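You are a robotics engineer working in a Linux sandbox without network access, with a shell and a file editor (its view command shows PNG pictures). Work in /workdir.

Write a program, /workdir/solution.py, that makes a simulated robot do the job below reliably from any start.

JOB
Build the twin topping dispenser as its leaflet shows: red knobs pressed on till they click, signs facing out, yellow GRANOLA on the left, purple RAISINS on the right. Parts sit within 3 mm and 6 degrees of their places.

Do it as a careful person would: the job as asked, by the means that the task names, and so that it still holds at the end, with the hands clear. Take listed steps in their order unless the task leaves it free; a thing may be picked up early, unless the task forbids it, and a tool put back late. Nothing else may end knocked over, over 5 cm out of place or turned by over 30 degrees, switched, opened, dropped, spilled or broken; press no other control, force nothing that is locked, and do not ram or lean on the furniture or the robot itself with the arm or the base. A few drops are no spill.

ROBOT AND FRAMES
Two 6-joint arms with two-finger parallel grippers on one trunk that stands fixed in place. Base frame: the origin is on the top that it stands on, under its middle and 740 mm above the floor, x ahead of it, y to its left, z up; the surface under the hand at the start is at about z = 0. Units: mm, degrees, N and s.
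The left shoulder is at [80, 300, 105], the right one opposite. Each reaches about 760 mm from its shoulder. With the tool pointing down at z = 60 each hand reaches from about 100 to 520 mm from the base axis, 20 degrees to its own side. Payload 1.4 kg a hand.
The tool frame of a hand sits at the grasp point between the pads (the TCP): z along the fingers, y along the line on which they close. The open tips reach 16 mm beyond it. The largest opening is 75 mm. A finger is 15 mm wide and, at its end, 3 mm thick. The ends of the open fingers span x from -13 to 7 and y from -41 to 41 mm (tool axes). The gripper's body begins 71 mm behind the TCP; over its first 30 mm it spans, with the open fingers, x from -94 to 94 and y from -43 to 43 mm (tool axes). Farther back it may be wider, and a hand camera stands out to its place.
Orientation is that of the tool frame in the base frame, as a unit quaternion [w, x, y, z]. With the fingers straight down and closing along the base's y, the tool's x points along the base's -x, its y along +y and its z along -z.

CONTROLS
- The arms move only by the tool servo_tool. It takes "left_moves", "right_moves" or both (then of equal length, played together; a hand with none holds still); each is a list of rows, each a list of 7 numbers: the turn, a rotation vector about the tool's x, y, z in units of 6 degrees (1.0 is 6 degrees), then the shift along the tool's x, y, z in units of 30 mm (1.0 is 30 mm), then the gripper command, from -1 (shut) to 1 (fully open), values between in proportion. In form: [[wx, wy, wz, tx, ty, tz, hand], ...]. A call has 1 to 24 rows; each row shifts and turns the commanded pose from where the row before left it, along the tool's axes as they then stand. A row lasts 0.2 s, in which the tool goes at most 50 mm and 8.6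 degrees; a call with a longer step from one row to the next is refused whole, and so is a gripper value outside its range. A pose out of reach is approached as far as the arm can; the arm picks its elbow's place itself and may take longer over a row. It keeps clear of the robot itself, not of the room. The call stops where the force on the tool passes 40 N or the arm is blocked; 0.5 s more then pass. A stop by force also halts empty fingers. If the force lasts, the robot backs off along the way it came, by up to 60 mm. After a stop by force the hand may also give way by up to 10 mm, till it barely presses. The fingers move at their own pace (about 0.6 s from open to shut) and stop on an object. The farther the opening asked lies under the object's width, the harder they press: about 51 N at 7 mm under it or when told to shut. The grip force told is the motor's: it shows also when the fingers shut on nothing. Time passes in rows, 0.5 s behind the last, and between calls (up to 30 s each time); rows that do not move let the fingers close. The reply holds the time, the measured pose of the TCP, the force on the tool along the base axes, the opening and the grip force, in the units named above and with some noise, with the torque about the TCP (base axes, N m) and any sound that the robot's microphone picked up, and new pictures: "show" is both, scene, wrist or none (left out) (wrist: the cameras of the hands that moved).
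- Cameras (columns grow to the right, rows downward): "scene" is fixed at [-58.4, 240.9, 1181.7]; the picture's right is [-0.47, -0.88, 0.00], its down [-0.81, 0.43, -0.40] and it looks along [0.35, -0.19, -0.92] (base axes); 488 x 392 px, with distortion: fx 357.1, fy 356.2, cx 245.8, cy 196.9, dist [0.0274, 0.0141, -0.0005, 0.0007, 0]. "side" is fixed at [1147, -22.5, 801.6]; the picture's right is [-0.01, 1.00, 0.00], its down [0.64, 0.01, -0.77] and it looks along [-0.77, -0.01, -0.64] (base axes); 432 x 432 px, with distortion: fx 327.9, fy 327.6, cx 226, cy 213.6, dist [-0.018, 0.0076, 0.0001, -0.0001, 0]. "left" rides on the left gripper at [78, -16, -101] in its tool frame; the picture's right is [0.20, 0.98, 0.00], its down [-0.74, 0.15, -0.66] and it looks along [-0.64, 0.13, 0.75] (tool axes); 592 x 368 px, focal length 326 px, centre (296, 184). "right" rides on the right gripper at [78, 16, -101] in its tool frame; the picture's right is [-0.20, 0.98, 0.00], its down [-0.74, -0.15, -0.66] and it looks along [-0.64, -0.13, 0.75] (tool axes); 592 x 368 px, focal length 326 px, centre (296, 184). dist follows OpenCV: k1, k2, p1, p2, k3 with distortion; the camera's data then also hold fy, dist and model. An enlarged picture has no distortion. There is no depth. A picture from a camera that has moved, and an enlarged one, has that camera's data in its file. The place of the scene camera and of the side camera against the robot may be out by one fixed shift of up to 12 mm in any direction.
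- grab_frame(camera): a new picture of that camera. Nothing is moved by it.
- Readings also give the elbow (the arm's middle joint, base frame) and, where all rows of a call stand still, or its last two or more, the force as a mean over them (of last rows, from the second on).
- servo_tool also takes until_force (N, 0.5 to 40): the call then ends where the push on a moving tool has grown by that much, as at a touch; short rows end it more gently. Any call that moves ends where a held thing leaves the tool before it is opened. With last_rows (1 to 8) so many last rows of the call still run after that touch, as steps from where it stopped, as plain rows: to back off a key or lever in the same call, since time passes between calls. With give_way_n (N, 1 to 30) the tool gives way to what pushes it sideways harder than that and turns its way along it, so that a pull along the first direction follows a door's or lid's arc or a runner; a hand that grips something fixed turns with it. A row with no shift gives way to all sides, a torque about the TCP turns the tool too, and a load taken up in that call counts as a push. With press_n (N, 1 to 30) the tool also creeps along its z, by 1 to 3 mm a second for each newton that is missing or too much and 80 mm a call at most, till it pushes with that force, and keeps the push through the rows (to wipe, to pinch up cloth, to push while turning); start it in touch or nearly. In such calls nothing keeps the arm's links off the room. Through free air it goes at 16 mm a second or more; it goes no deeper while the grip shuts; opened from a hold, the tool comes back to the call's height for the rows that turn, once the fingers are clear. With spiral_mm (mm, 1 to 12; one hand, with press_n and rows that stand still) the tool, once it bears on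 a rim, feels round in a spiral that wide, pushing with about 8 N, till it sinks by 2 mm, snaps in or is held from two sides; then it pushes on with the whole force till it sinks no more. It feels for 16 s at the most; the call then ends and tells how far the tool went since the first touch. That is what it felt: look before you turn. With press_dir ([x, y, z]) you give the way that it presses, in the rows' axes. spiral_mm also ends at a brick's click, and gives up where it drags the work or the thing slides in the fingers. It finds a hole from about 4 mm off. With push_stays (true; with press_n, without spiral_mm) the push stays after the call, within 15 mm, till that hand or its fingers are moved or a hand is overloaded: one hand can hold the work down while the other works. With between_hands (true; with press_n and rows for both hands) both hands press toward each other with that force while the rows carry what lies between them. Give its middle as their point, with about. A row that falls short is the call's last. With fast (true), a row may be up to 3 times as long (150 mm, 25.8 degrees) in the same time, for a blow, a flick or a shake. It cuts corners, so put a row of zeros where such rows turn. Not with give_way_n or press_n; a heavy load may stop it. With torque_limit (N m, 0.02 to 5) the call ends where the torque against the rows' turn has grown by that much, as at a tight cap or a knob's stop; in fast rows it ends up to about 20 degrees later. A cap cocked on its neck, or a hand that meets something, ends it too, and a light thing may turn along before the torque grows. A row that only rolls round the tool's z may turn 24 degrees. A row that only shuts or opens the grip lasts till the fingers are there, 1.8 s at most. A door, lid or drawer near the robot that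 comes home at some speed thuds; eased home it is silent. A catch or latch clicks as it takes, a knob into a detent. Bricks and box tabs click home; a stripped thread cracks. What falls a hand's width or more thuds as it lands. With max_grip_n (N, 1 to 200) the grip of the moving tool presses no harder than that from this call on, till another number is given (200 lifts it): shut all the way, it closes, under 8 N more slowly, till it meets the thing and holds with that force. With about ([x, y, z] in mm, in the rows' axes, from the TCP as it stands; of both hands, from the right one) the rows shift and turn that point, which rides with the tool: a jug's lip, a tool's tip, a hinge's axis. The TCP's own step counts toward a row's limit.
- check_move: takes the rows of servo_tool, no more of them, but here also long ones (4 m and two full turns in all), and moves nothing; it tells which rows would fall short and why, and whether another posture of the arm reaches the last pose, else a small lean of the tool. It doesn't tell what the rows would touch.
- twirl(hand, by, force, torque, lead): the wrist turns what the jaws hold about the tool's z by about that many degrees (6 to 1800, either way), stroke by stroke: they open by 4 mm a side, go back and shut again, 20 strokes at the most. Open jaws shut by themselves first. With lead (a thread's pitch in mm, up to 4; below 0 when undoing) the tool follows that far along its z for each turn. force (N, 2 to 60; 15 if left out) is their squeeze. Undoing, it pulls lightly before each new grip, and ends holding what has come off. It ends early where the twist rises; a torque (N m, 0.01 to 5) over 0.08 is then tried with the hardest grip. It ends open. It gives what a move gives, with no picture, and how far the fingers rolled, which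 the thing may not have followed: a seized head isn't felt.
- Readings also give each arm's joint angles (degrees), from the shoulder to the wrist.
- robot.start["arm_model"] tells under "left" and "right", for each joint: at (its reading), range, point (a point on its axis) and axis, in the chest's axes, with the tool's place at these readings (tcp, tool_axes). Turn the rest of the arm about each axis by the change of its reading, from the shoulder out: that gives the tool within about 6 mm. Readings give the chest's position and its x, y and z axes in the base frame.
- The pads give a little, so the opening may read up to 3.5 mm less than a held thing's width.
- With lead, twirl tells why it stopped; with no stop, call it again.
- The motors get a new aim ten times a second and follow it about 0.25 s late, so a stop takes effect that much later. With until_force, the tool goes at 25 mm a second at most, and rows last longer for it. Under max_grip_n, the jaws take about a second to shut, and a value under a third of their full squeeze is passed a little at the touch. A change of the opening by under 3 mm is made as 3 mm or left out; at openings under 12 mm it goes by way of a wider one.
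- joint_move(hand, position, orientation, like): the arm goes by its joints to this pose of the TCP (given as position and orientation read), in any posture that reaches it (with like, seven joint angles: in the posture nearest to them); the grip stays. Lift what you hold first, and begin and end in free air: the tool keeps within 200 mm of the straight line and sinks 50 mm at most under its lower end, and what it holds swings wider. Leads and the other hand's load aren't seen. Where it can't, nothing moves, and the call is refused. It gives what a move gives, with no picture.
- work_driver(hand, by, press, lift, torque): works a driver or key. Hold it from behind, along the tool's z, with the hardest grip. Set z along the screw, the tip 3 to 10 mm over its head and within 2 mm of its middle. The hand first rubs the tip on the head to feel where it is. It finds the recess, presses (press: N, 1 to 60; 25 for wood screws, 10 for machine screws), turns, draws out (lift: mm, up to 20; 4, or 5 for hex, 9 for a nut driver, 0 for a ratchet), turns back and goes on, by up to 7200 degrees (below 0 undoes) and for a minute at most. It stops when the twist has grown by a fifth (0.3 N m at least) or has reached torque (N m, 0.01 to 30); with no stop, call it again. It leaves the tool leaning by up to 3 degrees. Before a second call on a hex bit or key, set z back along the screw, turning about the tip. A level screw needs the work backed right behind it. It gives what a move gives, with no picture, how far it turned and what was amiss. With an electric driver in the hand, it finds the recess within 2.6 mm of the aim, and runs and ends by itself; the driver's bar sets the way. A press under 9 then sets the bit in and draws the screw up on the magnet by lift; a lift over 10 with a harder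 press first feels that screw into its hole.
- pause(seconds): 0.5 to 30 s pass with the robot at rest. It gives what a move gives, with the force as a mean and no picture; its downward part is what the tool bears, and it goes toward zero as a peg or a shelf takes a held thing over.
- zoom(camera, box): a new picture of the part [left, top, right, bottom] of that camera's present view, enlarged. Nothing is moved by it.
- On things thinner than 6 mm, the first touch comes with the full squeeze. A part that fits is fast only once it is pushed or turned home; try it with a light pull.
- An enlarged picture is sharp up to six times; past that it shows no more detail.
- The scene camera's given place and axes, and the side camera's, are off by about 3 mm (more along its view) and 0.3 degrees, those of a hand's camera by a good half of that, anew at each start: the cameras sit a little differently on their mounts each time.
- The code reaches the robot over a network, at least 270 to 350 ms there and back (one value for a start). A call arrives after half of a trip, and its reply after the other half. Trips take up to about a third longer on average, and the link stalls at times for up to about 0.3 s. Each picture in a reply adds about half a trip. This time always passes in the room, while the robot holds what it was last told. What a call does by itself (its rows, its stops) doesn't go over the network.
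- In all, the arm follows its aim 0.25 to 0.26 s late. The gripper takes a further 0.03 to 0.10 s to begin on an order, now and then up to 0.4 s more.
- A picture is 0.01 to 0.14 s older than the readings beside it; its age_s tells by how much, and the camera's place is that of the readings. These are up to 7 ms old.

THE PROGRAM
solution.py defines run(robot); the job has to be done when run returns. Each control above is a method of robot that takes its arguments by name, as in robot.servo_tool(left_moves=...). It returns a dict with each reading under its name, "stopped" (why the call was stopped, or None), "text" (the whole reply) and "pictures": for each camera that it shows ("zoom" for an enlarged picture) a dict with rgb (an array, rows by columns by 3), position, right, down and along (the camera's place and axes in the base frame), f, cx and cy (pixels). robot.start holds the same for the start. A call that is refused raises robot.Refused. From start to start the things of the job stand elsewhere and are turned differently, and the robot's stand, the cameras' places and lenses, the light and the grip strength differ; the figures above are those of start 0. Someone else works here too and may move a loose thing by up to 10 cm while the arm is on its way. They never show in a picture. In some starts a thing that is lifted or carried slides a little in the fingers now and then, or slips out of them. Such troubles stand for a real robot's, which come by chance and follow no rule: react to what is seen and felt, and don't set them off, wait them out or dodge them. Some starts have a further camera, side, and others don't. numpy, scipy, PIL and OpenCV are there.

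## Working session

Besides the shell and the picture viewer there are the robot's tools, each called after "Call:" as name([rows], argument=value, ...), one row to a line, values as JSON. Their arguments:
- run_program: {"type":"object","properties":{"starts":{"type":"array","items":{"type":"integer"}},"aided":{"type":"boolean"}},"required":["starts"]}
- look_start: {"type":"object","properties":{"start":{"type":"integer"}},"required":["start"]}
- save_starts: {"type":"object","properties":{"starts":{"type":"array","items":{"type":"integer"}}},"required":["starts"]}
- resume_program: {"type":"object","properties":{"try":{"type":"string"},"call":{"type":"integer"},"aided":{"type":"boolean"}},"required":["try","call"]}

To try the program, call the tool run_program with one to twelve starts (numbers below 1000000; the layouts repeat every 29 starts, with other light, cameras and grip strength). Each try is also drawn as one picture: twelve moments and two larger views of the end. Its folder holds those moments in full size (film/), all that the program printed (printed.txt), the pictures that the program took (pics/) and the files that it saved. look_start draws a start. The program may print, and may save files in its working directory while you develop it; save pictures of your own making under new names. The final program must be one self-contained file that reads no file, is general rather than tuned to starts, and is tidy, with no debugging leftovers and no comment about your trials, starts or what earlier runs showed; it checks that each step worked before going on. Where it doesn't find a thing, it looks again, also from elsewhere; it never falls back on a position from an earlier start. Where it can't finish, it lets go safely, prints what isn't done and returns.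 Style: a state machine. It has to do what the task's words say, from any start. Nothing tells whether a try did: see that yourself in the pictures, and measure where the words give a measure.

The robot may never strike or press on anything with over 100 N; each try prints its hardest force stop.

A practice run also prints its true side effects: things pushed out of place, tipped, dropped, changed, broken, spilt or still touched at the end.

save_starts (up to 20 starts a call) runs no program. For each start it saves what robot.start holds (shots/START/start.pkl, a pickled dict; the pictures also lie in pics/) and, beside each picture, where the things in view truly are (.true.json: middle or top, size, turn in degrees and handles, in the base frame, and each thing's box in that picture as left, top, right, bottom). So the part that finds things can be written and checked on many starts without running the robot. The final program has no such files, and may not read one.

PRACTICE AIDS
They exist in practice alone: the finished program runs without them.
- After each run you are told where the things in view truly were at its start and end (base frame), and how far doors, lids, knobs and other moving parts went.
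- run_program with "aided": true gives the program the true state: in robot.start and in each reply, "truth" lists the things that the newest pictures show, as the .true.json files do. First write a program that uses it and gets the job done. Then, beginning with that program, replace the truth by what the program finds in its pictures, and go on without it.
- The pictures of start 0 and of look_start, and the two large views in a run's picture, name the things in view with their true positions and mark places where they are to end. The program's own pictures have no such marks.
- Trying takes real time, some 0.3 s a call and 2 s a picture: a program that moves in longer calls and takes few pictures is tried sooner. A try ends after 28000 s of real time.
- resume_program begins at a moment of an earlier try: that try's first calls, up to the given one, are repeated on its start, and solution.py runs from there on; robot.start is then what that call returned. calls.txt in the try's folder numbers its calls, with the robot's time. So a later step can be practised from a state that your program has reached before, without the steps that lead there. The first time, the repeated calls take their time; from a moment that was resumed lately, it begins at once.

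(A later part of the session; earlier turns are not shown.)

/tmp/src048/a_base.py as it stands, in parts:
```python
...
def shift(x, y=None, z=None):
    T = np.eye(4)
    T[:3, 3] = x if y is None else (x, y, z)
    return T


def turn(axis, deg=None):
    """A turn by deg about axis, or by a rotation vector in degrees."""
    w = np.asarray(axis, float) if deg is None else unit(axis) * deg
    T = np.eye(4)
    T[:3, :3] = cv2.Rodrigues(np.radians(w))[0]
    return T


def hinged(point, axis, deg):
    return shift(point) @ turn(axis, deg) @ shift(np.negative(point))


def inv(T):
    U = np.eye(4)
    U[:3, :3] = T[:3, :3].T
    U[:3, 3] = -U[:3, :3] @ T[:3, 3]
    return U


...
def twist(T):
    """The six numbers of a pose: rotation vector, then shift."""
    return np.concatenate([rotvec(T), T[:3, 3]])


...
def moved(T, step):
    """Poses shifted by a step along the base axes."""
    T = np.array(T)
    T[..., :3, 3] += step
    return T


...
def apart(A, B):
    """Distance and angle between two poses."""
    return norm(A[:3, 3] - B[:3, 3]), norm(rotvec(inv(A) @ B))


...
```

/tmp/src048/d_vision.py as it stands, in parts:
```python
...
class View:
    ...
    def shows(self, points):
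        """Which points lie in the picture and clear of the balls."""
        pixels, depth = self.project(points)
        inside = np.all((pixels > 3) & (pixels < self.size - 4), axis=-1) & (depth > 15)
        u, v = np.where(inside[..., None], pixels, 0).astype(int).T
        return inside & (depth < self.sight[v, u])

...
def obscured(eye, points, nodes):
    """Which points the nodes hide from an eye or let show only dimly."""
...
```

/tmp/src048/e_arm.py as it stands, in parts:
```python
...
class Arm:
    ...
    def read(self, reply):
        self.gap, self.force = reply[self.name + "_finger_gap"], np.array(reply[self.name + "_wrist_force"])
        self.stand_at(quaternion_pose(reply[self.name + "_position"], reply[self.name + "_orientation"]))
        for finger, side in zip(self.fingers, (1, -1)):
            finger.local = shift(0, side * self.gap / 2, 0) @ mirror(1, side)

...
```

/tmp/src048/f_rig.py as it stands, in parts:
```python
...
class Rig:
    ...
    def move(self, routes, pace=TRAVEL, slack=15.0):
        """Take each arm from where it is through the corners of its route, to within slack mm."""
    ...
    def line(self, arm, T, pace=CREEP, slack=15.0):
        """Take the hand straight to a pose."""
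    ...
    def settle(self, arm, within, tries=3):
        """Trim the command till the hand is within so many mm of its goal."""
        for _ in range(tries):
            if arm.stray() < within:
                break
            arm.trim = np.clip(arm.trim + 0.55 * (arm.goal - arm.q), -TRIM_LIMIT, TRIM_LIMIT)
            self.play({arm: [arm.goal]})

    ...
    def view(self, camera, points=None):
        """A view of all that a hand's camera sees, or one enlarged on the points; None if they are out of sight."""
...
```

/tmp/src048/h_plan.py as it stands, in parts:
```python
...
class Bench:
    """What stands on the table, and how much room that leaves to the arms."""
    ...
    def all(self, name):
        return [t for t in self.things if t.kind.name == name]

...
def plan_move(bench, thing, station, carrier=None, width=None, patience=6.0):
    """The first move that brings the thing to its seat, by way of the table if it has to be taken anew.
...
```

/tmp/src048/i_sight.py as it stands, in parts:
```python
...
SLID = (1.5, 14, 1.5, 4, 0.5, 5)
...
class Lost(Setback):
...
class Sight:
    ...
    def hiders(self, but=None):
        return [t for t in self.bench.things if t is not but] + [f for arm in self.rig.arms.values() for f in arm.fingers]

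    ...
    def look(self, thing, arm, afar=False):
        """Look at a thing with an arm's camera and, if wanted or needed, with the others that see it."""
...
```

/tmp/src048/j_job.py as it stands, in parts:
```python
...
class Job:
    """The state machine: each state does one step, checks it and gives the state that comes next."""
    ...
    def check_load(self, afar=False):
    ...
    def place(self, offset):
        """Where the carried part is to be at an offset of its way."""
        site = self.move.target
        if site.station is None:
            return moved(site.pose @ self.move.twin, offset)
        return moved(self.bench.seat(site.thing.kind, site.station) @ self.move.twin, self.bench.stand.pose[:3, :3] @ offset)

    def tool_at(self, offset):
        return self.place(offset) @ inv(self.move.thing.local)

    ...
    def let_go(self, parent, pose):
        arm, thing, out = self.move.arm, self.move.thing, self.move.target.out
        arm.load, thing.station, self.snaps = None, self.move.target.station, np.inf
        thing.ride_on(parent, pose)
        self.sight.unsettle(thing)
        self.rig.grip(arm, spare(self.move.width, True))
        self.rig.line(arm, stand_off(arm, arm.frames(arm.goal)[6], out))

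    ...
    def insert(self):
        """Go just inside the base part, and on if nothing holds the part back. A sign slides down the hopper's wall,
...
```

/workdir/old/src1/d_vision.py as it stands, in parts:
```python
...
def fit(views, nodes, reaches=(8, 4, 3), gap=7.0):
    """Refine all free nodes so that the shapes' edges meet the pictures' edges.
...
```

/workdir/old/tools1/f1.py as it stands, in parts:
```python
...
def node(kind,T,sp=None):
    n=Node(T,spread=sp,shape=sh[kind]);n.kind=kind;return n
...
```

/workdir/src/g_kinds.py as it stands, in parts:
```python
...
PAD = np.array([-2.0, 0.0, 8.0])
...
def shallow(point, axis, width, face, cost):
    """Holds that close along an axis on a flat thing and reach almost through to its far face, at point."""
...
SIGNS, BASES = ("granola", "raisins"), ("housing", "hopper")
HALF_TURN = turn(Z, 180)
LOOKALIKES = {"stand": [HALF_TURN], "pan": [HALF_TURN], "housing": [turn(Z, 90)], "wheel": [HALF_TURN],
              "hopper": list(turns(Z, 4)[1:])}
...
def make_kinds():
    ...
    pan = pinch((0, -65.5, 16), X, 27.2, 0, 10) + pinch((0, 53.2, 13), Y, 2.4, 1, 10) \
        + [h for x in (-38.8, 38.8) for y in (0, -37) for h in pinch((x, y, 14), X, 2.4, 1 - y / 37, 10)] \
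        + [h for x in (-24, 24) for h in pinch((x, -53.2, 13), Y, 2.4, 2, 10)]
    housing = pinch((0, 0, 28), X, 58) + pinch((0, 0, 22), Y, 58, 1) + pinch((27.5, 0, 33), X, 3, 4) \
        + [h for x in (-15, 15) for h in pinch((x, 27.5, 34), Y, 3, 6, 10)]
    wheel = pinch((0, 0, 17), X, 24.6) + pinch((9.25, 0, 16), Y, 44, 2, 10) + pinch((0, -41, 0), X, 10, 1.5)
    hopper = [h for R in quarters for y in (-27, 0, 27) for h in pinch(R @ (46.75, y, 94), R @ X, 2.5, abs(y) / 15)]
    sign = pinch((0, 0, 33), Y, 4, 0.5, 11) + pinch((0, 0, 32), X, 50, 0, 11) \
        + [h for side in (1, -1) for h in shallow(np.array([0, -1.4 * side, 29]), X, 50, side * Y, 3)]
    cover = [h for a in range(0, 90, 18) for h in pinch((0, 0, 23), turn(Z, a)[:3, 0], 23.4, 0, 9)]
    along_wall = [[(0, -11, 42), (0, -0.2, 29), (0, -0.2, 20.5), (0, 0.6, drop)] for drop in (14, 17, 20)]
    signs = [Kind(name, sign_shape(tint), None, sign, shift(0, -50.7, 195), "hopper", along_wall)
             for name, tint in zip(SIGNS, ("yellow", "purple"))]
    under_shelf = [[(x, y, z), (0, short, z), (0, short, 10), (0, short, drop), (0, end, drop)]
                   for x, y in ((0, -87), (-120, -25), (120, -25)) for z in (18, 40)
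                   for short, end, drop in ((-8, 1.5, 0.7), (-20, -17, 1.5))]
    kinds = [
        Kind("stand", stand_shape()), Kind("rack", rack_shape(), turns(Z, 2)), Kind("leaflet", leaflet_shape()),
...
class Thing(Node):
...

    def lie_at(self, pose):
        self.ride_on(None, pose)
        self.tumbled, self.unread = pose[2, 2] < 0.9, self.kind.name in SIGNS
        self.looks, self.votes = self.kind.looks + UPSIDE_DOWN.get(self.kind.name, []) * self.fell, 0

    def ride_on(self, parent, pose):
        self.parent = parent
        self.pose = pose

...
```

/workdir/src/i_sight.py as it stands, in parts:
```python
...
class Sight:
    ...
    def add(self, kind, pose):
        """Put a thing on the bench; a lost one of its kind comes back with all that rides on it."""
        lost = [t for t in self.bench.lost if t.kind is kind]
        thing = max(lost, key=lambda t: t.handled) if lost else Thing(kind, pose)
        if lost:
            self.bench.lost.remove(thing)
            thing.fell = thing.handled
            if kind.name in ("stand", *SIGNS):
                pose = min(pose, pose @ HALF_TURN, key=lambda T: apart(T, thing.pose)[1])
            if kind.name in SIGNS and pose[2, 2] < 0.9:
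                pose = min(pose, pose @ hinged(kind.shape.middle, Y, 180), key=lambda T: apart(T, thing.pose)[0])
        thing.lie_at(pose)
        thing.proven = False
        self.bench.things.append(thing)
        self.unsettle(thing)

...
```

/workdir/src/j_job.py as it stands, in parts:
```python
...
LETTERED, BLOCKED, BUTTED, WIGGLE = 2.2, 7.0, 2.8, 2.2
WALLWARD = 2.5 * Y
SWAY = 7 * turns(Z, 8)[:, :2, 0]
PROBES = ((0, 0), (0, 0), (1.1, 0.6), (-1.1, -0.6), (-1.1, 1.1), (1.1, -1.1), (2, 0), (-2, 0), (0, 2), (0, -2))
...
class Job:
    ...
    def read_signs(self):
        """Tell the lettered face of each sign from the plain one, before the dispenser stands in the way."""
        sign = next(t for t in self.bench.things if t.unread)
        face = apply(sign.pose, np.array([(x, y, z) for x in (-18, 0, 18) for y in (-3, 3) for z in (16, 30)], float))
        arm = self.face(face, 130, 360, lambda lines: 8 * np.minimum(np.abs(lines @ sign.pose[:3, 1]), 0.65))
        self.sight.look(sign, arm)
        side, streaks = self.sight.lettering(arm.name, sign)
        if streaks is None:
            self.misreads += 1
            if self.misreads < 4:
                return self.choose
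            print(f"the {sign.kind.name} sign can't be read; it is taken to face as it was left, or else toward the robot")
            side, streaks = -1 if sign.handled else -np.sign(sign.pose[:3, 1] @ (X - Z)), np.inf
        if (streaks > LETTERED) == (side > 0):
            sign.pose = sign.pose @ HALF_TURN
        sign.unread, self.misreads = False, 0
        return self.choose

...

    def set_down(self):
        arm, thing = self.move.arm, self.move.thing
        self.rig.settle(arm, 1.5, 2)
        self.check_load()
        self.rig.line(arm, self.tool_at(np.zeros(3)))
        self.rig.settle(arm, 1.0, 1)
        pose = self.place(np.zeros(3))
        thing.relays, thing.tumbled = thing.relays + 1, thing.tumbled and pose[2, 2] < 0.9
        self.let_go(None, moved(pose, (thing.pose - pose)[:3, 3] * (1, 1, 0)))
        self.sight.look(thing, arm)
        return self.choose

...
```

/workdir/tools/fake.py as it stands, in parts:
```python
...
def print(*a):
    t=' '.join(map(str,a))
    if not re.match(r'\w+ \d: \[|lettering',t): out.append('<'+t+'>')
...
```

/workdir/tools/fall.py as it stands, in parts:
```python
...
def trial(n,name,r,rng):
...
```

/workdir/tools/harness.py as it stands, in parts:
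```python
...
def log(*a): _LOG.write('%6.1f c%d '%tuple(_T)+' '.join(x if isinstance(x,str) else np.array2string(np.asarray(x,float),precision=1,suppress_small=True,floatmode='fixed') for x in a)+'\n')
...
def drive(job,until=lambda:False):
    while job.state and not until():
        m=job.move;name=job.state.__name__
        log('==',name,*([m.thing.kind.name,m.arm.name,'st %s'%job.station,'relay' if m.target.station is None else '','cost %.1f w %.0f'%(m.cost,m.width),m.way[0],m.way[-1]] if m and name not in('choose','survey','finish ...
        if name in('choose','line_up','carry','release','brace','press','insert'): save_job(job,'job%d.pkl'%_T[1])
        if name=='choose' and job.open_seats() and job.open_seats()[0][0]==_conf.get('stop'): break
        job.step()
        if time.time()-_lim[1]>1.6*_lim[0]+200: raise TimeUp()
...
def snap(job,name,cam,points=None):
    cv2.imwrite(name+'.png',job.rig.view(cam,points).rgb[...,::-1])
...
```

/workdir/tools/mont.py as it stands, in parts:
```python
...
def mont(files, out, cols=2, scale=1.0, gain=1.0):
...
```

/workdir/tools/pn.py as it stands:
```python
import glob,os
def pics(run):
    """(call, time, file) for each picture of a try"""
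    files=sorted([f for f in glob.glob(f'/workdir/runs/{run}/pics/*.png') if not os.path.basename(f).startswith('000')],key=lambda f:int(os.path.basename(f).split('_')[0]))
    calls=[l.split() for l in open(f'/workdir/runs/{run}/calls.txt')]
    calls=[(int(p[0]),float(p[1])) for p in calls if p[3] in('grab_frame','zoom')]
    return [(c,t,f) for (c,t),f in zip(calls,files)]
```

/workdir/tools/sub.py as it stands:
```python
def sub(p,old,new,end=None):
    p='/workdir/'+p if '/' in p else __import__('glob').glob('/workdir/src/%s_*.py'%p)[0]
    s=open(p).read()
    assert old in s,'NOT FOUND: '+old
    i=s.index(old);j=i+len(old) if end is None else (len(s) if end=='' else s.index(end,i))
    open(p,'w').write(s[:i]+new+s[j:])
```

```bash
cd /workdir; grep -A14 -E "== set_down raisins" runs/045_start118/log.txt runs/043_start117/log.txt runs/038_start31/log.txt -h | cut -c1-170; python - <<'E'
import sys,json; sys.path.insert(0,'/workdir/tools')
from pn import pics; from mont import mont
fs=[]
for r,t0 in (('045_start118',1750),('043_start117',1224.6),('038_start31',1273),('038_start30',1230.6),('036_start88',1480),('042_start105',1203)):
    try:
        f=[f for c,t,f in pics(r) if t0<t<t0+14 and 'zoom' not in f][:2]; fs+=f
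        for x in f: print(r,open(x.replace('png','json')).read()[:150])
    except Exception as e: print(r,e)
mont(fs,'/workdir/v/a.png',4,0.65,1.3)
E
cat runs/048_start146/pics/83[05]_right.json; cat runs/047_start*/printed.txt | grep -i "granola\|raisins"
```

```text
1750.0 c897 == set_down raisins right st 1 relay cost 10.1 w 51 [ 0.0  0.0 20.0] [0.0 0.0 0.0] cpu 506
1751.0 c898    mv r n1 lag [ 0.0 -0.2  0.2 -0.7  0.6  1.8] F [ 1.1  1.3 -0.5] gap 49.1
1752.1 c899    mv r n1 lag [ 0.1 -0.2  0.1 -0.7  0.1 -0.1] F [-0.3 -0.2 -0.7] gap 49.1
1752.1 c900   look165 ri 0.2s d [-0.3 -0.1 -0.0  0.0  0.1 -0.0] *54/0.73 sta 124/0.56
1754.6 c901    mv r n5 lag [-0.4  0.1 -0.0 -0.8 -2.3 -3.6] F [2.3 3.6 0.9] gap 49.1
1755.6 c902    mv r n1 lag [ 0.0  0.2  0.1 -0.8 -0.8 -1.9] F [2.2 1.8 1.4] gap 49.1
1757.2 c903    mv r n1 lag [-0.0  0.0  0.1 -1.0 -0.1 -1.1] F [-0.3 -0.4 -0.2] gap 60.2
1759.0 c904    mv r n5 lag [ 0.2 -0.0 -0.3  0.1 -1.3 -0.5] F [-1.3 -1.2 -3.2] gap 60.2
1759.0 c905   look166 ri 0.2s d [ 0.0  0.0  0.0 -0.1 -1.6 -0.0] *57/0.82 sta 136/0.64
1759.0 c905 == choose cpu 506
1759.0 c907 == approach raisins right st 1  cost 2.0 w 50 [  0.0 -11.0  42.0] [ 0.0  0.6 20.0] cpu 506
1759.0 c908   look167 ri 0.2s d [ 0.0  0.0 -0.0 -0.1  0.0 -0.0] *56/0.83 sta 136/0.64
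1764.1 c909    mv r n11 lag [-0.1 -0.1  0.2 -0.5  1.1 -0.5] F [ 1.1  0.1 -0.2] gap 68.0
1764.1 c910   look168 ri 0.2s d [ 0.0  0.0 -0.0  0.0  0.1 -0.0] *63/0.68 sta 69/0.63
1764.1 c910 == grasp raisins right st 1  cost 2.0 w 50 [  0.0 -11.0  42.0] [ 0.0  0.6 20.0] cpu 507
--
1224.6 c677 == set_down raisins right st None relay cost 0.0 w 50 [ 0.0  0.0 20.0] [0.0 0.0 0.0] cpu 189
1224.6 c678   look130 ri 0.1s d [ 0.6 -0.1  0.1  0.1  0.4 -0.1] *50/0.85 
1227.0 c679    mv r n4 lag [ 0.0  0.1  0.1 -0.5  1.4  0.5] F [-0.2  0.1  2.1] gap 49.0
1228.3 c680    mv r n1 lag [ 0.2  0.1 -0.2  0.4  0.3  0.4] F [-2.8 -1.9 -0.8] gap 49.0
1229.9 c681    mv r n1 lag [ 0.1 -0.1  0.1 -0.6  0.9  0.3] F [-0.7 -0.1  0.4] gap 59.8
1231.8 c682    mv r n5 lag [ 0.1 -0.1 -0.0  0.7  0.3  0.7] F [-0.2  0.4 -1.1] gap 59.8
1231.8 c683   look131 ri 0.2s d [ 0.0  0.0 -0.2 -0.2 -0.9 -0.0] *52/0.82 
1231.8 c683 == choose cpu 190
1231.8 c685 == approach hopper right st 0 relay cost 7.5 w 2 [ 0.0  0.0 20.0] [0.0 0.0 0.0] cpu 201
1248.8 c686    mv r n18 lag [ 0.2  0.4 -0.1 -1.7 -0.2 -2.6] F [-2.1  0.6  0.2] gap 20.7
1249.9 c687    mv r n1 lag [-0.0 -0.2  0.1  0.2  0.3  2.5] F [-2.5  2.8 -0.9] gap 20.7
1249.9 c688   look132 ri 0.1s d [-0.0 -0.0  0.0 -0.1 -0.0  0.0] *206/0.49 
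1254.1 c689    mv r n11 lag [-0.0 -0.2 -0.0  2.5 -0.3  2.0] F [-5.8  5.7 -1.6] gap 20.7
1255.2 c690    mv r n1 lag [-0.1  0.0 -0.1  0.2  0.1 -1.9] F [ 1.9 -0.9  2.7] gap 20.7
1255.2 c691   look133 ri 0.2s d [-0.0 -0.0 -0.0 -0.1 -0.2 -0.0] *539/0.46 
--
1273.0 c788 == set_down raisins right st 1 relay cost 10.8 w 50 [ 0.0  0.0 20.0] [0.0 0.0 0.0] cpu 156
1274.1 c789    mv r n1 lag [ 0.0  0.0 -0.3 -1.4  0.5  1.0] F [ 0.3 -0.9 -0.2] gap 49.0
1275.1 c790    mv r n1 lag [-0.1 -0.2  0.6  1.0 -0.8 -0.0] F [-2.7  2.9 -2.0] gap 49.0
1275.1 c791   look157 ri 0.1s d [ 0.5 -0.0  0.1  0.0  0.3 -0.2] *54/0.78 
1277.4 c792    mv r n4 lag [ 0.6  0.4 -0.1 -1.3 -0.0 -1.8] F [-0.3 -0.4  0.2] gap 49.0
1278.5 c793    mv r n1 lag [ 0.1  0.1  0.0 -0.5  0.6 -1.7] F [-1.5  1.8 -0.9] gap 49.0
1280.1 c794    mv r n1 lag [-0.1 -0.0 -0.0 -0.5  0.3 -0.2] F [-1.2  0.3 -0.4] gap 59.1
1282.0 c795    mv r n5 lag [ 0.0 -0.1 -0.0 -0.9  1.4 -0.2] F [-1.2  1.1 -2.1] gap 59.1
1282.0 c796   look158 ri 0.1s d [ 0.0 -0.0  1.3  0.9  0.1 -0.0] *59/0.80 
1282.0 c796 == choose cpu 156
1282.0 c798 == approach raisins right st 1  cost 2.7 w 50 [  0.0 -11.0  42.0] [ 0.0  0.6 20.0] cpu 159
1282.0 c799   look159 ri 0.1s d [ 0.0 -0.0  0.0 -0.0 -0.0 -0.0] *59/0.82 
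1290.7 c800    mv r n17 lag [ 0.0 -0.2  0.1  0.3  1.5 -0.3] F [ 0.1 -0.8  0.0] gap 68.0
1290.7 c801   look160 ri 0.1s d [-0.0 -0.0  0.0 -0.1  0.2  0.0] *64/0.65 
1290.7 c801 == grasp raisins right st 1  cost 2.7 w 50 [  0.0 -11.0  42.0] [ 0.0  0.6 20.0] cpu 159
045_start118 {"position": [218.9, -47.5, 140.5], "right": [-0.53, 0.8435, 0.087], "down": [0.509, 0.2344, 0.8282], "along": [0.6782, 0.4832, -0.5536], "f": 326.5, 
045_start118 {"position": [215.4, -53.0, 146.3], "right": [-0.5428, 0.8342, 0.0969], "down": [0.4992, 0.2277, 0.836], "along": [0.6754, 0.5022, -0.54], "f": 326.5,
043_start117 {"position": [208.4, -165.0, 150.1], "right": [-0.5608, 0.8268, 0.0439], "down": [0.5335, 0.3203, 0.7827], "along": [0.6332, 0.4623, -0.6207], "f": 32
043_start117 {"position": [208.5, -164.1, 160.0], "right": [-0.5746, 0.8172, 0.0442], "down": [0.5506, 0.3461, 0.7596], "along": [0.6055, 0.4608, -0.6488], "f": 32
{"position": [224.6, -466.5, 142.4], "right": [0.808, 0.584, 0.0774], "down": [0.2592, -0.4703, 0.8436], "along": [0.5291, -0.6615, -0.5314], "f": 326.5, "cx": 296.0, "cy": 184.0, "age_s": 0.05}{"position": [236.1, -473.2, 163.0], "right": [0.8241, 0.5656, 0.0337], "down": [0.3524, -0.5583, 0.7511], "along": [0.4436, -0.6071, -0.6593], "f": 326.5, "cx": 296.0, "cy": 184.0, "age_s": 0.044}
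```

View /workdir/v/a.png

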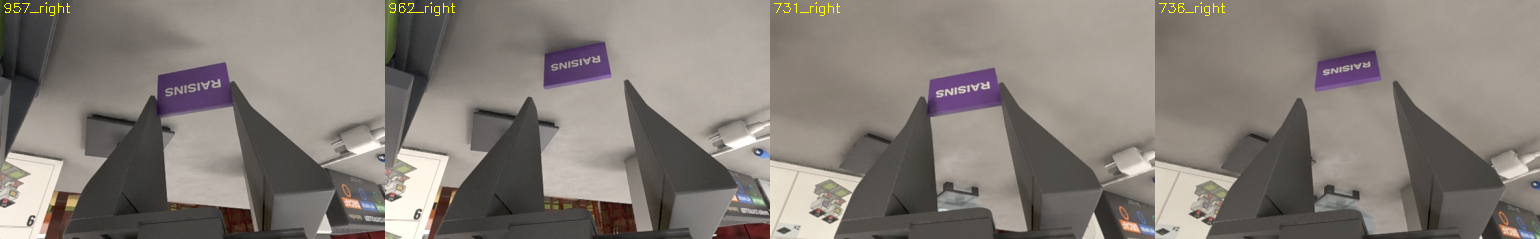

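```bash
cd /workdir; python - <<'E'
exec(open('/workdir/tools/sub.py').read())
sub('g','''        + [h for side in (1, -1) for h in shallow(np.array([0, -1.4 * side, 29]), X, 50, side * Y, 3)]
''','''        + [h for face in (Y, -Y) for z, axis, width, cost in ((29, X, 50, 3), (18, Z, 36, 4))
           for h in shallow(z * Z - 1.4 * face, axis, width, face, cost)]
''')
sub('g','''HALF_TURN = turn(Z, 180)
''','''HALF_TURN, SOMERSAULT = turn(Z, 180), hinged((0, 0, 18), X, 180)
''')
sub('g','''    def lie_at(self, pose):
        self.ride_on(None, pose)
''','''    def lie_at(self, pose):
        """A sign looks alike from all sides, so it is taken to have moved and turned as little as may be."""
        if self.kind.name in SIGNS:
            twins = [pose, pose @ HALF_TURN, pose @ SOMERSAULT, pose @ SOMERSAULT @ HALF_TURN]
            pose = min((T for T in twins if T[2, 2] > -0.9), key=lambda T: sum(apart(T, self.pose)))
        self.ride_on(None, pose)
''')
sub('i','''            if kind.name in ("stand", *SIGNS):
                pose = min(pose, pose @ HALF_TURN, key=lambda T: apart(T, thing.pose)[1])
            if kind.name in SIGNS and pose[2, 2] < 0.9:
                pose = min(pose, pose @ hinged(kind.shape.middle, Y, 180), key=lambda T: apart(T, thing.pose)[0])
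''','''            if kind.name == "stand":
                pose = min(pose, pose @ HALF_TURN, key=lambda T: apart(T, thing.pose)[1])
''')
sub('j','''            sign.pose = sign.pose @ HALF_TURN
''','''            sign.pose = sign.pose @ (SOMERSAULT if sign.tumbled else HALF_TURN)
''')
sub('i','''        if view is None or abs(line[1]) < 0.4 or view.shows(points).mean() < 0.9 \\
                or obscured(view.camera.pose[:3, 3], points[::6], self.hiders(sign)).mean() > 0.1:
''','''        if view is None or abs(line[1]) < 0.4 or view.shows(points).mean() < 0.9 \\
                or obscured(view.camera.pose[:3, 3], points[::6], self.hiders(sign)).mean() > 0.1:
''')
E
grep -n "def obscured" -A12 src/d_vision.py; grep -n "def apart" -A5 src/a_base.py; grep -h "LETTER" runs/04[0-6]*/log.txt | awk '{print $5,$6}' | sed 's/np.float[0-9]*//g; s/[(),]//g' | awk '{printf "%s ", ($1=="None")?"None":sprintf("%.1f",$1)}'
cat > tools/x8.py <<'E'

_var=[0,True,0];_sd=Job.set_down
def set_down(self):
    if _var[0] is None: return _sd(self)
    arm, thing = self.move.arm, self.move.thing
    self.rig.settle(arm, 1.5, 2)
    self.check_load()
    self.rig.line(arm, self.place(_var[0]*Z)@turn(X,_var[2])@inv(thing.local))
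    if _var[1]: self.rig.settle(arm, 1.0, 1)
    pose = self.place(np.zeros(3))
    v=self.rig.view(arm.name);node,fit=self.sight.trial([v],thing.kind,thing.pose,SLID,thing.parent.pose@shift(PAD),thing)
    pre=twist(inv(pose)@node.pose)
    self.let_go(None, moved(pose, (thing.pose - pose)[:3, 3] * (1, 1, 0)))
    v=self.rig.view(arm.name);node,fit=self.sight.trial([v],thing.kind,thing.pose,(2,2,3,3,3,3),shift(thing.middle),thing)
    ok=fit.support[node]>.55
    log('RESULT',str(_var),'STOOD' if ok else 'FELL','%.2f'%fit.support[node],'pre',pre,'after',twist(inv(pose)@node.pose),'at',pose[:3,3],'hold',self.move.hold[:3,2])
    if not ok: raise Lost(thing)
    self.sight.look(thing, arm)
    return self.choose
Job.set_down=set_down
def experiment(job):
    b=job.bench;name=lambda:job.state.__name__
    drive(job,lambda:name()=='approach')
    full={n:b.kinds[n].holds for n in SIGNS};fs=Bench.free_spots;rnd=np.random.default_rng(1)
    for n in SIGNS: b.kinds[n].holds=[h for h in full[n] if h[1]==50 and h[2]==0 and -.6<h[0][2,0]<-.25]
    def outer(s,t,count=7):
        sp=sorted(fs(s,t,12),key=lambda p:-abs(p[1]));return [sp[k] for k in rnd.permutation(len(sp))[:6]]
    Bench.free_spots=outer
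    t=b.all('raisins')[0]
    for v in [(2.5,False,0),(5,False,0),(2.5,False,0),(2.5,True,0),(0,True,0),(2.5,False,0),(-2,True,0),(-4,True,0),(2,False,14)]:
        _var[:]=v
        job.move,job.station=plan_move(b,t,None),None
        if not np.isfinite(job.move.cost): log('RESULT noplan');continue
        job.state=job.approach
        drive(job,lambda:name() in('choose','recover'))
        if name()=='recover' and isinstance(job.trouble,Lost): break
        drive(job,lambda:name()=='choose')
    _var[0]=None;Bench.free_spots=fs;t.relays=1;job.idle=0
    for n in SIGNS: b.kinds[n].holds=full[n]
    Job.open_seats=lambda s:[('raisins',1)]
    drive(job,lambda:name()=='line_up')
    log('RESULT end',name());snap(job,'held',job.move.arm.name)
E
python - <<'E'
exec(open('/workdir/tools/sub.py').read())
sub('j','''    def set_down(self):
        arm, thing = self.move.arm, self.move.thing
        self.rig.settle(arm, 1.5, 2)
        self.check_load()
        self.rig.line(arm, self.tool_at(np.zeros(3)))
        self.rig.settle(arm, 1.0, 1)
''','''    def set_down(self):
        """A sign is let go just above the table, since a push on its narrow edge could tip it."""
        arm, thing = self.move.arm, self.move.thing
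        self.rig.settle(arm, 1.5, 2)
        self.check_load()
        self.rig.line(arm, self.tool_at(HOVER * (thing.kind.name in SIGNS)))
        self.rig.settle(arm, 1.0, int(thing.kind.name not in SIGNS))
''')
sub('j','WALLWARD = 2.5 * Y\n','WALLWARD, HOVER = 2.5 * Y, 2.5 * Z\n')
E
tools/mk.sh "dict(tmax=800,skip=('pan','chute','housing','wheel','knob','hopper','cover'))" tools/x8.py && python /tmp/lie.py "[(13,455,44,30,1)]"
```

```text
168:def obscured(eye, points, nodes):
169-    """Which points the nodes hide from an eye or let show only dimly."""
170-    found = np.zeros(len(points), bool)
171-    for node in nodes:
172-        if shadowed(eye, points[~found], np.r_[apply(node.pose, node.shape.middle), node.shape.radius][None]).any():
173-            local = [apply(inv(node.pose), p) for p in (eye, points[~found])]
174-            found[~found] = node.shape.hides(*local) | node.shape.veils(*local)
175-    return found
176-
177-
178-def facing_edges(view, node, gap):
179-    """Indices of the node's edge points that face the view, about gap pixels apart."""
180-    shape = node.shape
110:def apart(A, B):
111-    """Distance and angle between two poses."""
112-    return norm(A[:3, 3] - B[:3, 3]), norm(rotvec(inv(A) @ B))
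113-
114-
115-def blend(A, B, s):
None None None None 19.4 None None None 1.4 20.2 4.6 18.5 16.9 17.3 None None None None 13.2 14.1 16.7 0.5 16.5 8.9 13.3 17.9 23.6 15.2 15.5 18.0 18.2 8.1 17.3 12.2 16.3 13.3 15.1 9.6 14.7 11.9 16.7 13.7 17.9 9.1 16.2 17.4 22.7 11.3 12.6 10.5 16.9 None 18.9 None None None None 11.5 13.7 14.7 16.8 13.1 15.3 16.2 21.5 17.9 19.3 20.2 24.0 13.0 14.8 17.0 19.1 15.5 17.9 19.7 20.8 21.3 22.4 23.8 18.4 0.4 24.1 0.4 25.7 0.4 23.4 0.4 0.4 0.5 0.4 0.4 0.4 0.4 0.4 0.4 17.2 21.1 12.3 16.8 18.8 23.7 0.6 17.5 23.9 19.3 11.3 14.3 14.3 16.9 15.9 19.0 17.0 24.5 12.8 15.9 17.5 20.8 13.4 14.7 10.5 19.5 9.2 13.1 10.2 12.9 15.5 22.7 12.9 18.2 15.5 20.9 14.0 13.4 16.8 20.7 13 455 44 30 face up take [inf inf]
  -> None cpu 1
```

Call:
run_program(starts=[146,147,117,118,104,0])

```text
start 146: the program ran to its end; ended at 292 s after 109 calls; force stops 0; side effects: td card1 is still touched; picture: runs/049_start146/film.png
truly, at the start (base frame, mm): dispenser stand middle [290.0, -342.0, 54.0], turned 178.0 degrees; catch pan middle [396.0, 42.0, 11.0], turned -78.0 degrees; black chute middle [167.0, -149.0, 19.0], turned 1.0 degrees; wheel housing middle [284.0, -206.0, 20.0], turned 156.0 degrees; paddle wheel middle [490.0, -213.0, 21.0], turned -94.0 degrees; clear hopper middle [546.0, 39.0, 53.0], turned -177.0 degrees; granola sign middle [470.0, -332.0, 22.0], turned -90.0 degrees; hopper cover middle [484.0, -110.0, 16.0], turned 82.0 degrees; catch pan middle [354.0, -677.0, 11.0], turned -21.0 degrees; black chute middle [67.0, -489.0, 19.0], turned -114.0 degrees; wheel housing middle [333.0, -533.0, 20.0], turned -49.0 degrees; paddle wheel middle [485.0, -416.0, 21.0], turned -85.0 degrees; clear hopper middle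 [603.0, -648.0, 53.0], turned 77.0 degrees; raisins sign middle [522.0, -332.0, 22.0], turned -90.0 degrees; hopper cover middle [485.0, -515.0, 16.0], turned -90.0 degrees; red knob middle [270.0, -78.0, 15.0], turned -60.0 degrees
truly, at the end (base frame, mm): dispenser stand middle [290.0, -342.0, 54.0], turned 178.0 degrees; catch pan middle [396.0, 42.0, 11.0], turned -78.0 degrees; black chute middle [167.0, -149.0, 19.0], turned 1.0 degrees; wheel housing middle [284.0, -206.0, 20.0], turned 156.0 degrees; paddle wheel middle [490.0, -213.0, 21.0], turned -94.0 degrees; clear hopper middle [546.0, 39.0, 53.0], turned -177.0 degrees; granola sign middle [470.0, -332.0, 22.0], turned -90.0 degrees; hopper cover middle [484.0, -110.0, 16.0], turned 82.0 degrees; catch pan middle [354.0, -677.0, 11.0], turned -21.0 degrees; black chute middle [67.0, -489.0, 19.0], turned -114.0 degrees; wheel housing middle [333.0, -533.0, 20.0], turned -49.0 degrees; paddle wheel middle [485.0, -416.0, 21.0], turned -85.0 degrees; clear hopper middle [603.0, -648.0, 53.0], turned 77.0 degrees; raisins sign middle [222.0, -279.0, 258.0], turned 178.0 degrees; hopper cover middle [485.0, -515.0, 16.0], turned -90.0 degrees; red knob middle [270.0, -78.0, 15.0], turned -60.0 degrees
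placed 0 cpu 82 calls 109

start 147: the program ran to its end; ended at 770 s after 318 calls; force stops 0; side effects: td card1 is still touched; picture: runs/049_start147/film.png
truly, at the start (base frame, mm): dispenser stand middle [328.0, -203.0, 54.0], turned -94.0 degrees; catch pan middle [198.0, 156.0, 11.0], turned 88.0 degrees; black chute middle [193.0, -15.0, 19.0], turned 2.0 degrees; wheel housing middle [325.0, 68.0, 20.0], turned 50.0 degrees; paddle wheel middle [490.0, -141.0, 21.0], turned -92.0 degrees; clear hopper middle [628.0, 91.0, 53.0], turned -20.0 degrees; granola sign middle [447.0, -224.0, 22.0], turned -90.0 degrees; hopper cover middle [464.0, 19.0, 16.0], turned -81.0 degrees; catch pan middle [330.0, -645.0, 11.0], turned 68.0 degrees; black chute middle [166.0, -430.0, 19.0], turned -15.0 degrees; wheel housing middle [156.0, -331.0, 20.0], turned -163.0 degrees; paddle wheel middle [482.0, -308.0, 21.0], turned -88.0 degrees; clear hopper middle [534.0, -555.0, 53.0], turned -18.0 degrees; raisins sign middle [499.0, -225.0, 22.0], turned -90.0 degrees; hopper cover middle [311.0, -469.0, 16.0], turned 104.0 degrees; red knob middle [80.0, -81.0, 15.0], turned -144.0 degrees
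truly, at the end (base frame, mm): dispenser stand middle [328.0, -203.0, 54.0], turned -94.0 degrees; catch pan middle [198.0, 156.0, 11.0], turned 88.0 degrees; black chute middle [186.0, -115.0, 19.0], turned -13.0 degrees; wheel housing middle [325.0, 68.0, 20.0], turned 50.0 degrees; paddle wheel middle [490.0, -141.0, 21.0], turned -92.0 degrees; clear hopper middle [628.0, 91.0, 53.0], turned -20.0 degrees; granola sign middle [447.0, -224.0, 22.0], turned -90.0 degrees; hopper cover middle [464.0, 19.0, 16.0], turned -81.0 degrees; catch pan middle [330.0, -645.0, 11.0], turned 68.0 degrees; black chute middle [166.0, -430.0, 19.0], turned -15.0 degrees; wheel housing middle [156.0, -331.0, 20.0], turned -163.0 degrees; paddle wheel middle [482.0, -308.0, 21.0], turned -88.0 degrees; clear hopper middle [534.0, -555.0, 53.0], turned -18.0 degrees; raisins sign middle [261.0, -263.0, 257.0], turned -94.0 degrees; hopper cover middle [266.0, -396.0, 16.0], turned 120.0 degrees; red knob middle [80.0, -81.0, 15.0], turned -144.0 degrees
placed 0 cpu 297 calls 318

start 117: the program ran to its end; ended at 471 s after 178 calls; force stops 0; side effects: td card1 is still touched; picture: runs/049_start117/film.png
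truly, at the start (base frame, mm): dispenser stand middle [290.0, -342.0, 54.0], turned 178.0 degrees; catch pan middle [396.0, 42.0, 11.0], turned -78.0 degrees; black chute middle [167.0, -149.0, 19.0], turned 1.0 degrees; wheel housing middle [284.0, -206.0, 20.0], turned 156.0 degrees; paddle wheel middle [490.0, -213.0, 21.0], turned -94.0 degrees; clear hopper middle [546.0, 39.0, 53.0], turned -177.0 degrees; granola sign middle [470.0, -332.0, 22.0], turned -90.0 degrees; hopper cover middle [484.0, -110.0, 16.0], turned 82.0 degrees; catch pan middle [354.0, -677.0, 11.0], turned -21.0 degrees; black chute middle [67.0, -489.0, 19.0], turned -114.0 degrees; wheel housing middle [333.0, -533.0, 20.0], turned -49.0 degrees; paddle wheel middle [485.0, -416.0, 21.0], turned -85.0 degrees; clear hopper middle [603.0, -648.0, 53.0], turned 77.0 degrees; raisins sign middle [522.0, -332.0, 22.0], turned -90.0 degrees; hopper cover middle [485.0, -515.0, 16.0], turned -90.0 degrees; red knob middle [270.0, -78.0, 15.0], turned -60.0 degrees
truly, at the end (base frame, mm): dispenser stand middle [290.0, -342.0, 54.0], turned 178.0 degrees; catch pan middle [396.0, 42.0, 11.0], turned -78.0 degrees; black chute middle [167.0, -149.0, 19.0], turned 1.0 degrees; wheel housing middle [284.0, -206.0, 20.0], turned 156.0 degrees; paddle wheel middle [490.0, -213.0, 21.0], turned -94.0 degrees; clear hopper middle [546.0, 39.0, 53.0], turned -177.0 degrees; granola sign middle [470.0, -332.0, 22.0], turned -90.0 degrees; hopper cover middle [484.0, -110.0, 16.0], turned 82.0 degrees; catch pan middle [354.0, -677.0, 11.0], turned -21.0 degrees; black chute middle [67.0, -489.0, 19.0], turned -114.0 degrees; wheel housing middle [333.0, -533.0, 20.0], turned -49.0 degrees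; paddle wheel middle [485.0, -416.0, 21.0], turned -85.0 degrees; clear hopper middle [603.0, -648.0, 53.0], turned 77.0 degrees; raisins sign middle [227.0, -276.0, 255.0], turned 178.0 degrees; hopper cover middle [485.0, -515.0, 16.0], turned -90.0 degrees; red knob middle [270.0, -78.0, 15.0], turned -60.0 degrees
placed 0 cpu 135 calls 178

start 118: the program ran to its end; ended at 801 s after 398 calls; force stops 0; side effects: none; picture: runs/049_start118/film.png
truly, at the start (base frame, mm): dispenser stand middle [328.0, -203.0, 54.0], turned -94.0 degrees; catch pan middle [198.0, 156.0, 11.0], turned 88.0 degrees; black chute middle [193.0, -15.0, 19.0], turned 2.0 degrees; wheel housing middle [325.0, 68.0, 20.0], turned 50.0 degrees; paddle wheel middle [490.0, -141.0, 21.0], turned -92.0 degrees; clear hopper middle [628.0, 91.0, 53.0], turned -20.0 degrees; granola sign middle [447.0, -224.0, 22.0], turned -90.0 degrees; hopper cover middle [464.0, 19.0, 16.0], turned -81.0 degrees; catch pan middle [330.0, -645.0, 11.0], turned 68.0 degrees; black chute middle [166.0, -430.0, 19.0], turned -15.0 degrees; wheel housing middle [156.0, -331.0, 20.0], turned -163.0 degrees; paddle wheel middle [482.0, -308.0, 21.0], turned -88.0 degrees; clear hopper middle [534.0, -555.0, 53.0], turned -18.0 degrees; raisins sign middle [499.0, -225.0, 22.0], turned -90.0 degrees; hopper cover middle [311.0, -469.0, 16.0], turned 104.0 degrees; red knob middle [80.0, -81.0, 15.0], turned -144.0 degrees
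truly, at the end (base frame, mm): dispenser stand middle [328.0, -203.0, 54.0], turned -94.0 degrees; catch pan middle [198.0, 156.0, 11.0], turned 88.0 degrees; black chute middle [207.0, 17.0, 19.0], turned 2.0 degrees; wheel housing middle [325.0, 68.0, 20.0], turned 50.0 degrees; paddle wheel middle [490.0, -141.0, 21.0], turned -92.0 degrees; clear hopper middle [628.0, 91.0, 53.0], turned -20.0 degrees; granola sign middle [447.0, -224.0, 22.0], turned -90.0 degrees; hopper cover middle [464.0, 19.0, 16.0], turned -81.0 degrees; catch pan middle [330.0, -645.0, 11.0], turned 68.0 degrees; black chute middle [166.0, -430.0, 19.0], turned -15.0 degrees; wheel housing middle [156.0, -331.0, 20.0], turned -163.0 degrees; paddle wheel middle [482.0, -308.0, 21.0], turned -88.0 degrees; clear hopper middle [534.0, -555.0, 53.0], turned -18.0 degrees; raisins sign middle [188.0, -102.0, 2.0], turned 0.0 degrees; hopper cover middle [311.0, -469.0, 16.0], turned 104.0 degrees; red knob middle [80.0, -81.0, 15.0], turned -144.0 degrees
TIMEUP
placed 0 cpu 213 calls 398

start 104: the program ran to its end; ended at 544 s after 301 calls; force stops 0; side effects: td card1 is still touched; picture: runs/049_start104/film.png
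truly, at the start (base frame, mm): dispenser stand middle [287.0, -4.0, 54.0], turned 87.0 degrees; catch pan middle [451.0, 339.0, 11.0], turned -177.0 degrees; black chute middle [202.0, 282.0, 19.0], turned -153.0 degrees; wheel housing middle [376.0, 197.0, 20.0], turned 132.0 degrees; paddle wheel middle [467.0, 104.0, 21.0], turned -89.0 degrees; clear hopper middle [598.0, 355.0, 53.0], turned -52.0 degrees; granola sign middle [468.0, -1.0, 22.0], turned -106.0 degrees; hopper cover middle [485.0, 195.0, 16.0], turned -90.0 degrees; catch pan middle [282.0, -380.0, 11.0], turned -75.0 degrees; black chute middle [119.0, 0.0, 19.0], turned -169.0 degrees; wheel housing middle [280.0, -255.0, 20.0], turned 19.0 degrees; paddle wheel middle [488.0, -98.0, 21.0], turned -94.0 degrees; clear hopper middle [525.0, -361.0, 53.0], turned -97.0 degrees; raisins sign middle [518.0, -16.0, 22.0], turned -106.0 degrees; hopper cover middle [443.0, -215.0, 16.0], turned 96.0 degrees; red knob middle [183.0, 175.0, 15.0], turned 92.0 degrees
truly, at the end (base frame, mm): dispenser stand middle [287.0, -4.0, 54.0], turned 87.0 degrees; catch pan middle [451.0, 339.0, 11.0], turned -177.0 degrees; black chute middle [202.0, 282.0, 19.0], turned -153.0 degrees; wheel housing middle [376.0, 197.0, 20.0], turned 132.0 degrees; paddle wheel middle [467.0, 104.0, 21.0], turned -89.0 degrees; clear hopper middle [598.0, 355.0, 53.0], turned -52.0 degrees; granola sign middle [469.0, -1.0, 22.0], turned -107.0 degrees; hopper cover middle [485.0, 195.0, 16.0], turned -90.0 degrees; catch pan middle [282.0, -380.0, 11.0], turned -75.0 degrees; black chute middle [119.0, 0.0, 19.0], turned -169.0 degrees; wheel housing middle [280.0, -255.0, 20.0], turned 19.0 degrees; paddle wheel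 middle [488.0, -98.0, 21.0], turned -94.0 degrees; clear hopper middle [525.0, -361.0, 53.0], turned -97.0 degrees; raisins sign middle [351.0, 59.0, 252.0], turned 88.0 degrees; hopper cover middle [443.0, -215.0, 16.0], turned 96.0 degrees; red knob middle [183.0, 175.0, 15.0], turned 92.0 degrees
placed 0 cpu 83 calls 301

start 0: the program ran to its end; ended at 227 s after 92 calls; force stops 0; side effects: td card1 is still touched; picture: runs/049_start0/film.png
truly, at the start (base frame, mm): dispenser stand middle [334.0, 2.0, 54.0], turned -93.0 degrees; catch pan middle [353.0, 309.0, 11.0], turned -80.0 degrees; black chute middle [279.0, 196.0, 19.0], turned -69.0 degrees; wheel housing middle [104.0, 75.0, 20.0], turned 23.0 degrees; paddle wheel middle [492.0, 72.0, 21.0], turned -90.0 degrees; clear hopper middle [575.0, 398.0, 53.0], turned -156.0 degrees; granola sign middle [458.0, -7.0, 22.0], turned -102.0 degrees; hopper cover middle [485.0, 195.0, 16.0], turned -90.0 degrees; catch pan middle [406.0, -384.0, 11.0], turned -153.0 degrees; black chute middle [239.0, -218.0, 19.0], turned 164.0 degrees; wheel housing middle [323.0, -189.0, 20.0], turned 87.0 degrees; paddle wheel middle [480.0, -104.0, 21.0], turned -87.0 degrees; clear hopper middle [620.0, -384.0, 53.0], turned 120.0 degrees; raisins sign middle [509.0, -19.0, 22.0], turned -102.0 degrees; hopper cover middle [485.0, -215.0, 16.0], turned -90.0 degrees; red knob middle [138.0, 177.0, 15.0], turned 55.0 degrees
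truly, at the end (base frame, mm): dispenser stand middle [334.0, 2.0, 54.0], turned -93.0 degrees; catch pan middle [353.0, 309.0, 11.0], turned -80.0 degrees; black chute middle [279.0, 196.0, 19.0], turned -69.0 degrees; wheel housing middle [104.0, 75.0, 20.0], turned 23.0 degrees; paddle wheel middle [492.0, 72.0, 21.0], turned -90.0 degrees; clear hopper middle [575.0, 398.0, 53.0], turned -156.0 degrees; granola sign middle [458.0, -7.0, 22.0], turned -102.0 degrees; hopper cover middle [485.0, 195.0, 16.0], turned -90.0 degrees; catch pan middle [406.0, -384.0, 11.0], turned -153.0 degrees; black chute middle [239.0, -218.0, 19.0], turned 164.0 degrees; wheel housing middle [323.0, -189.0, 20.0], turned 87.0 degrees; paddle wheel middle [480.0, -104.0, 21.0], turned -87.0 degrees; clear hopper middle [620.0, -384.0, 53.0], turned 120.0 degrees; raisins sign middle [267.0, -58.0, 253.0], turned -93.0 degrees; hopper cover middle [485.0, -215.0, 16.0], turned -90.0 degrees; red knob middle [138.0, 177.0, 15.0], turned 55.0 degrees
placed 0 cpu 43 calls 92
```

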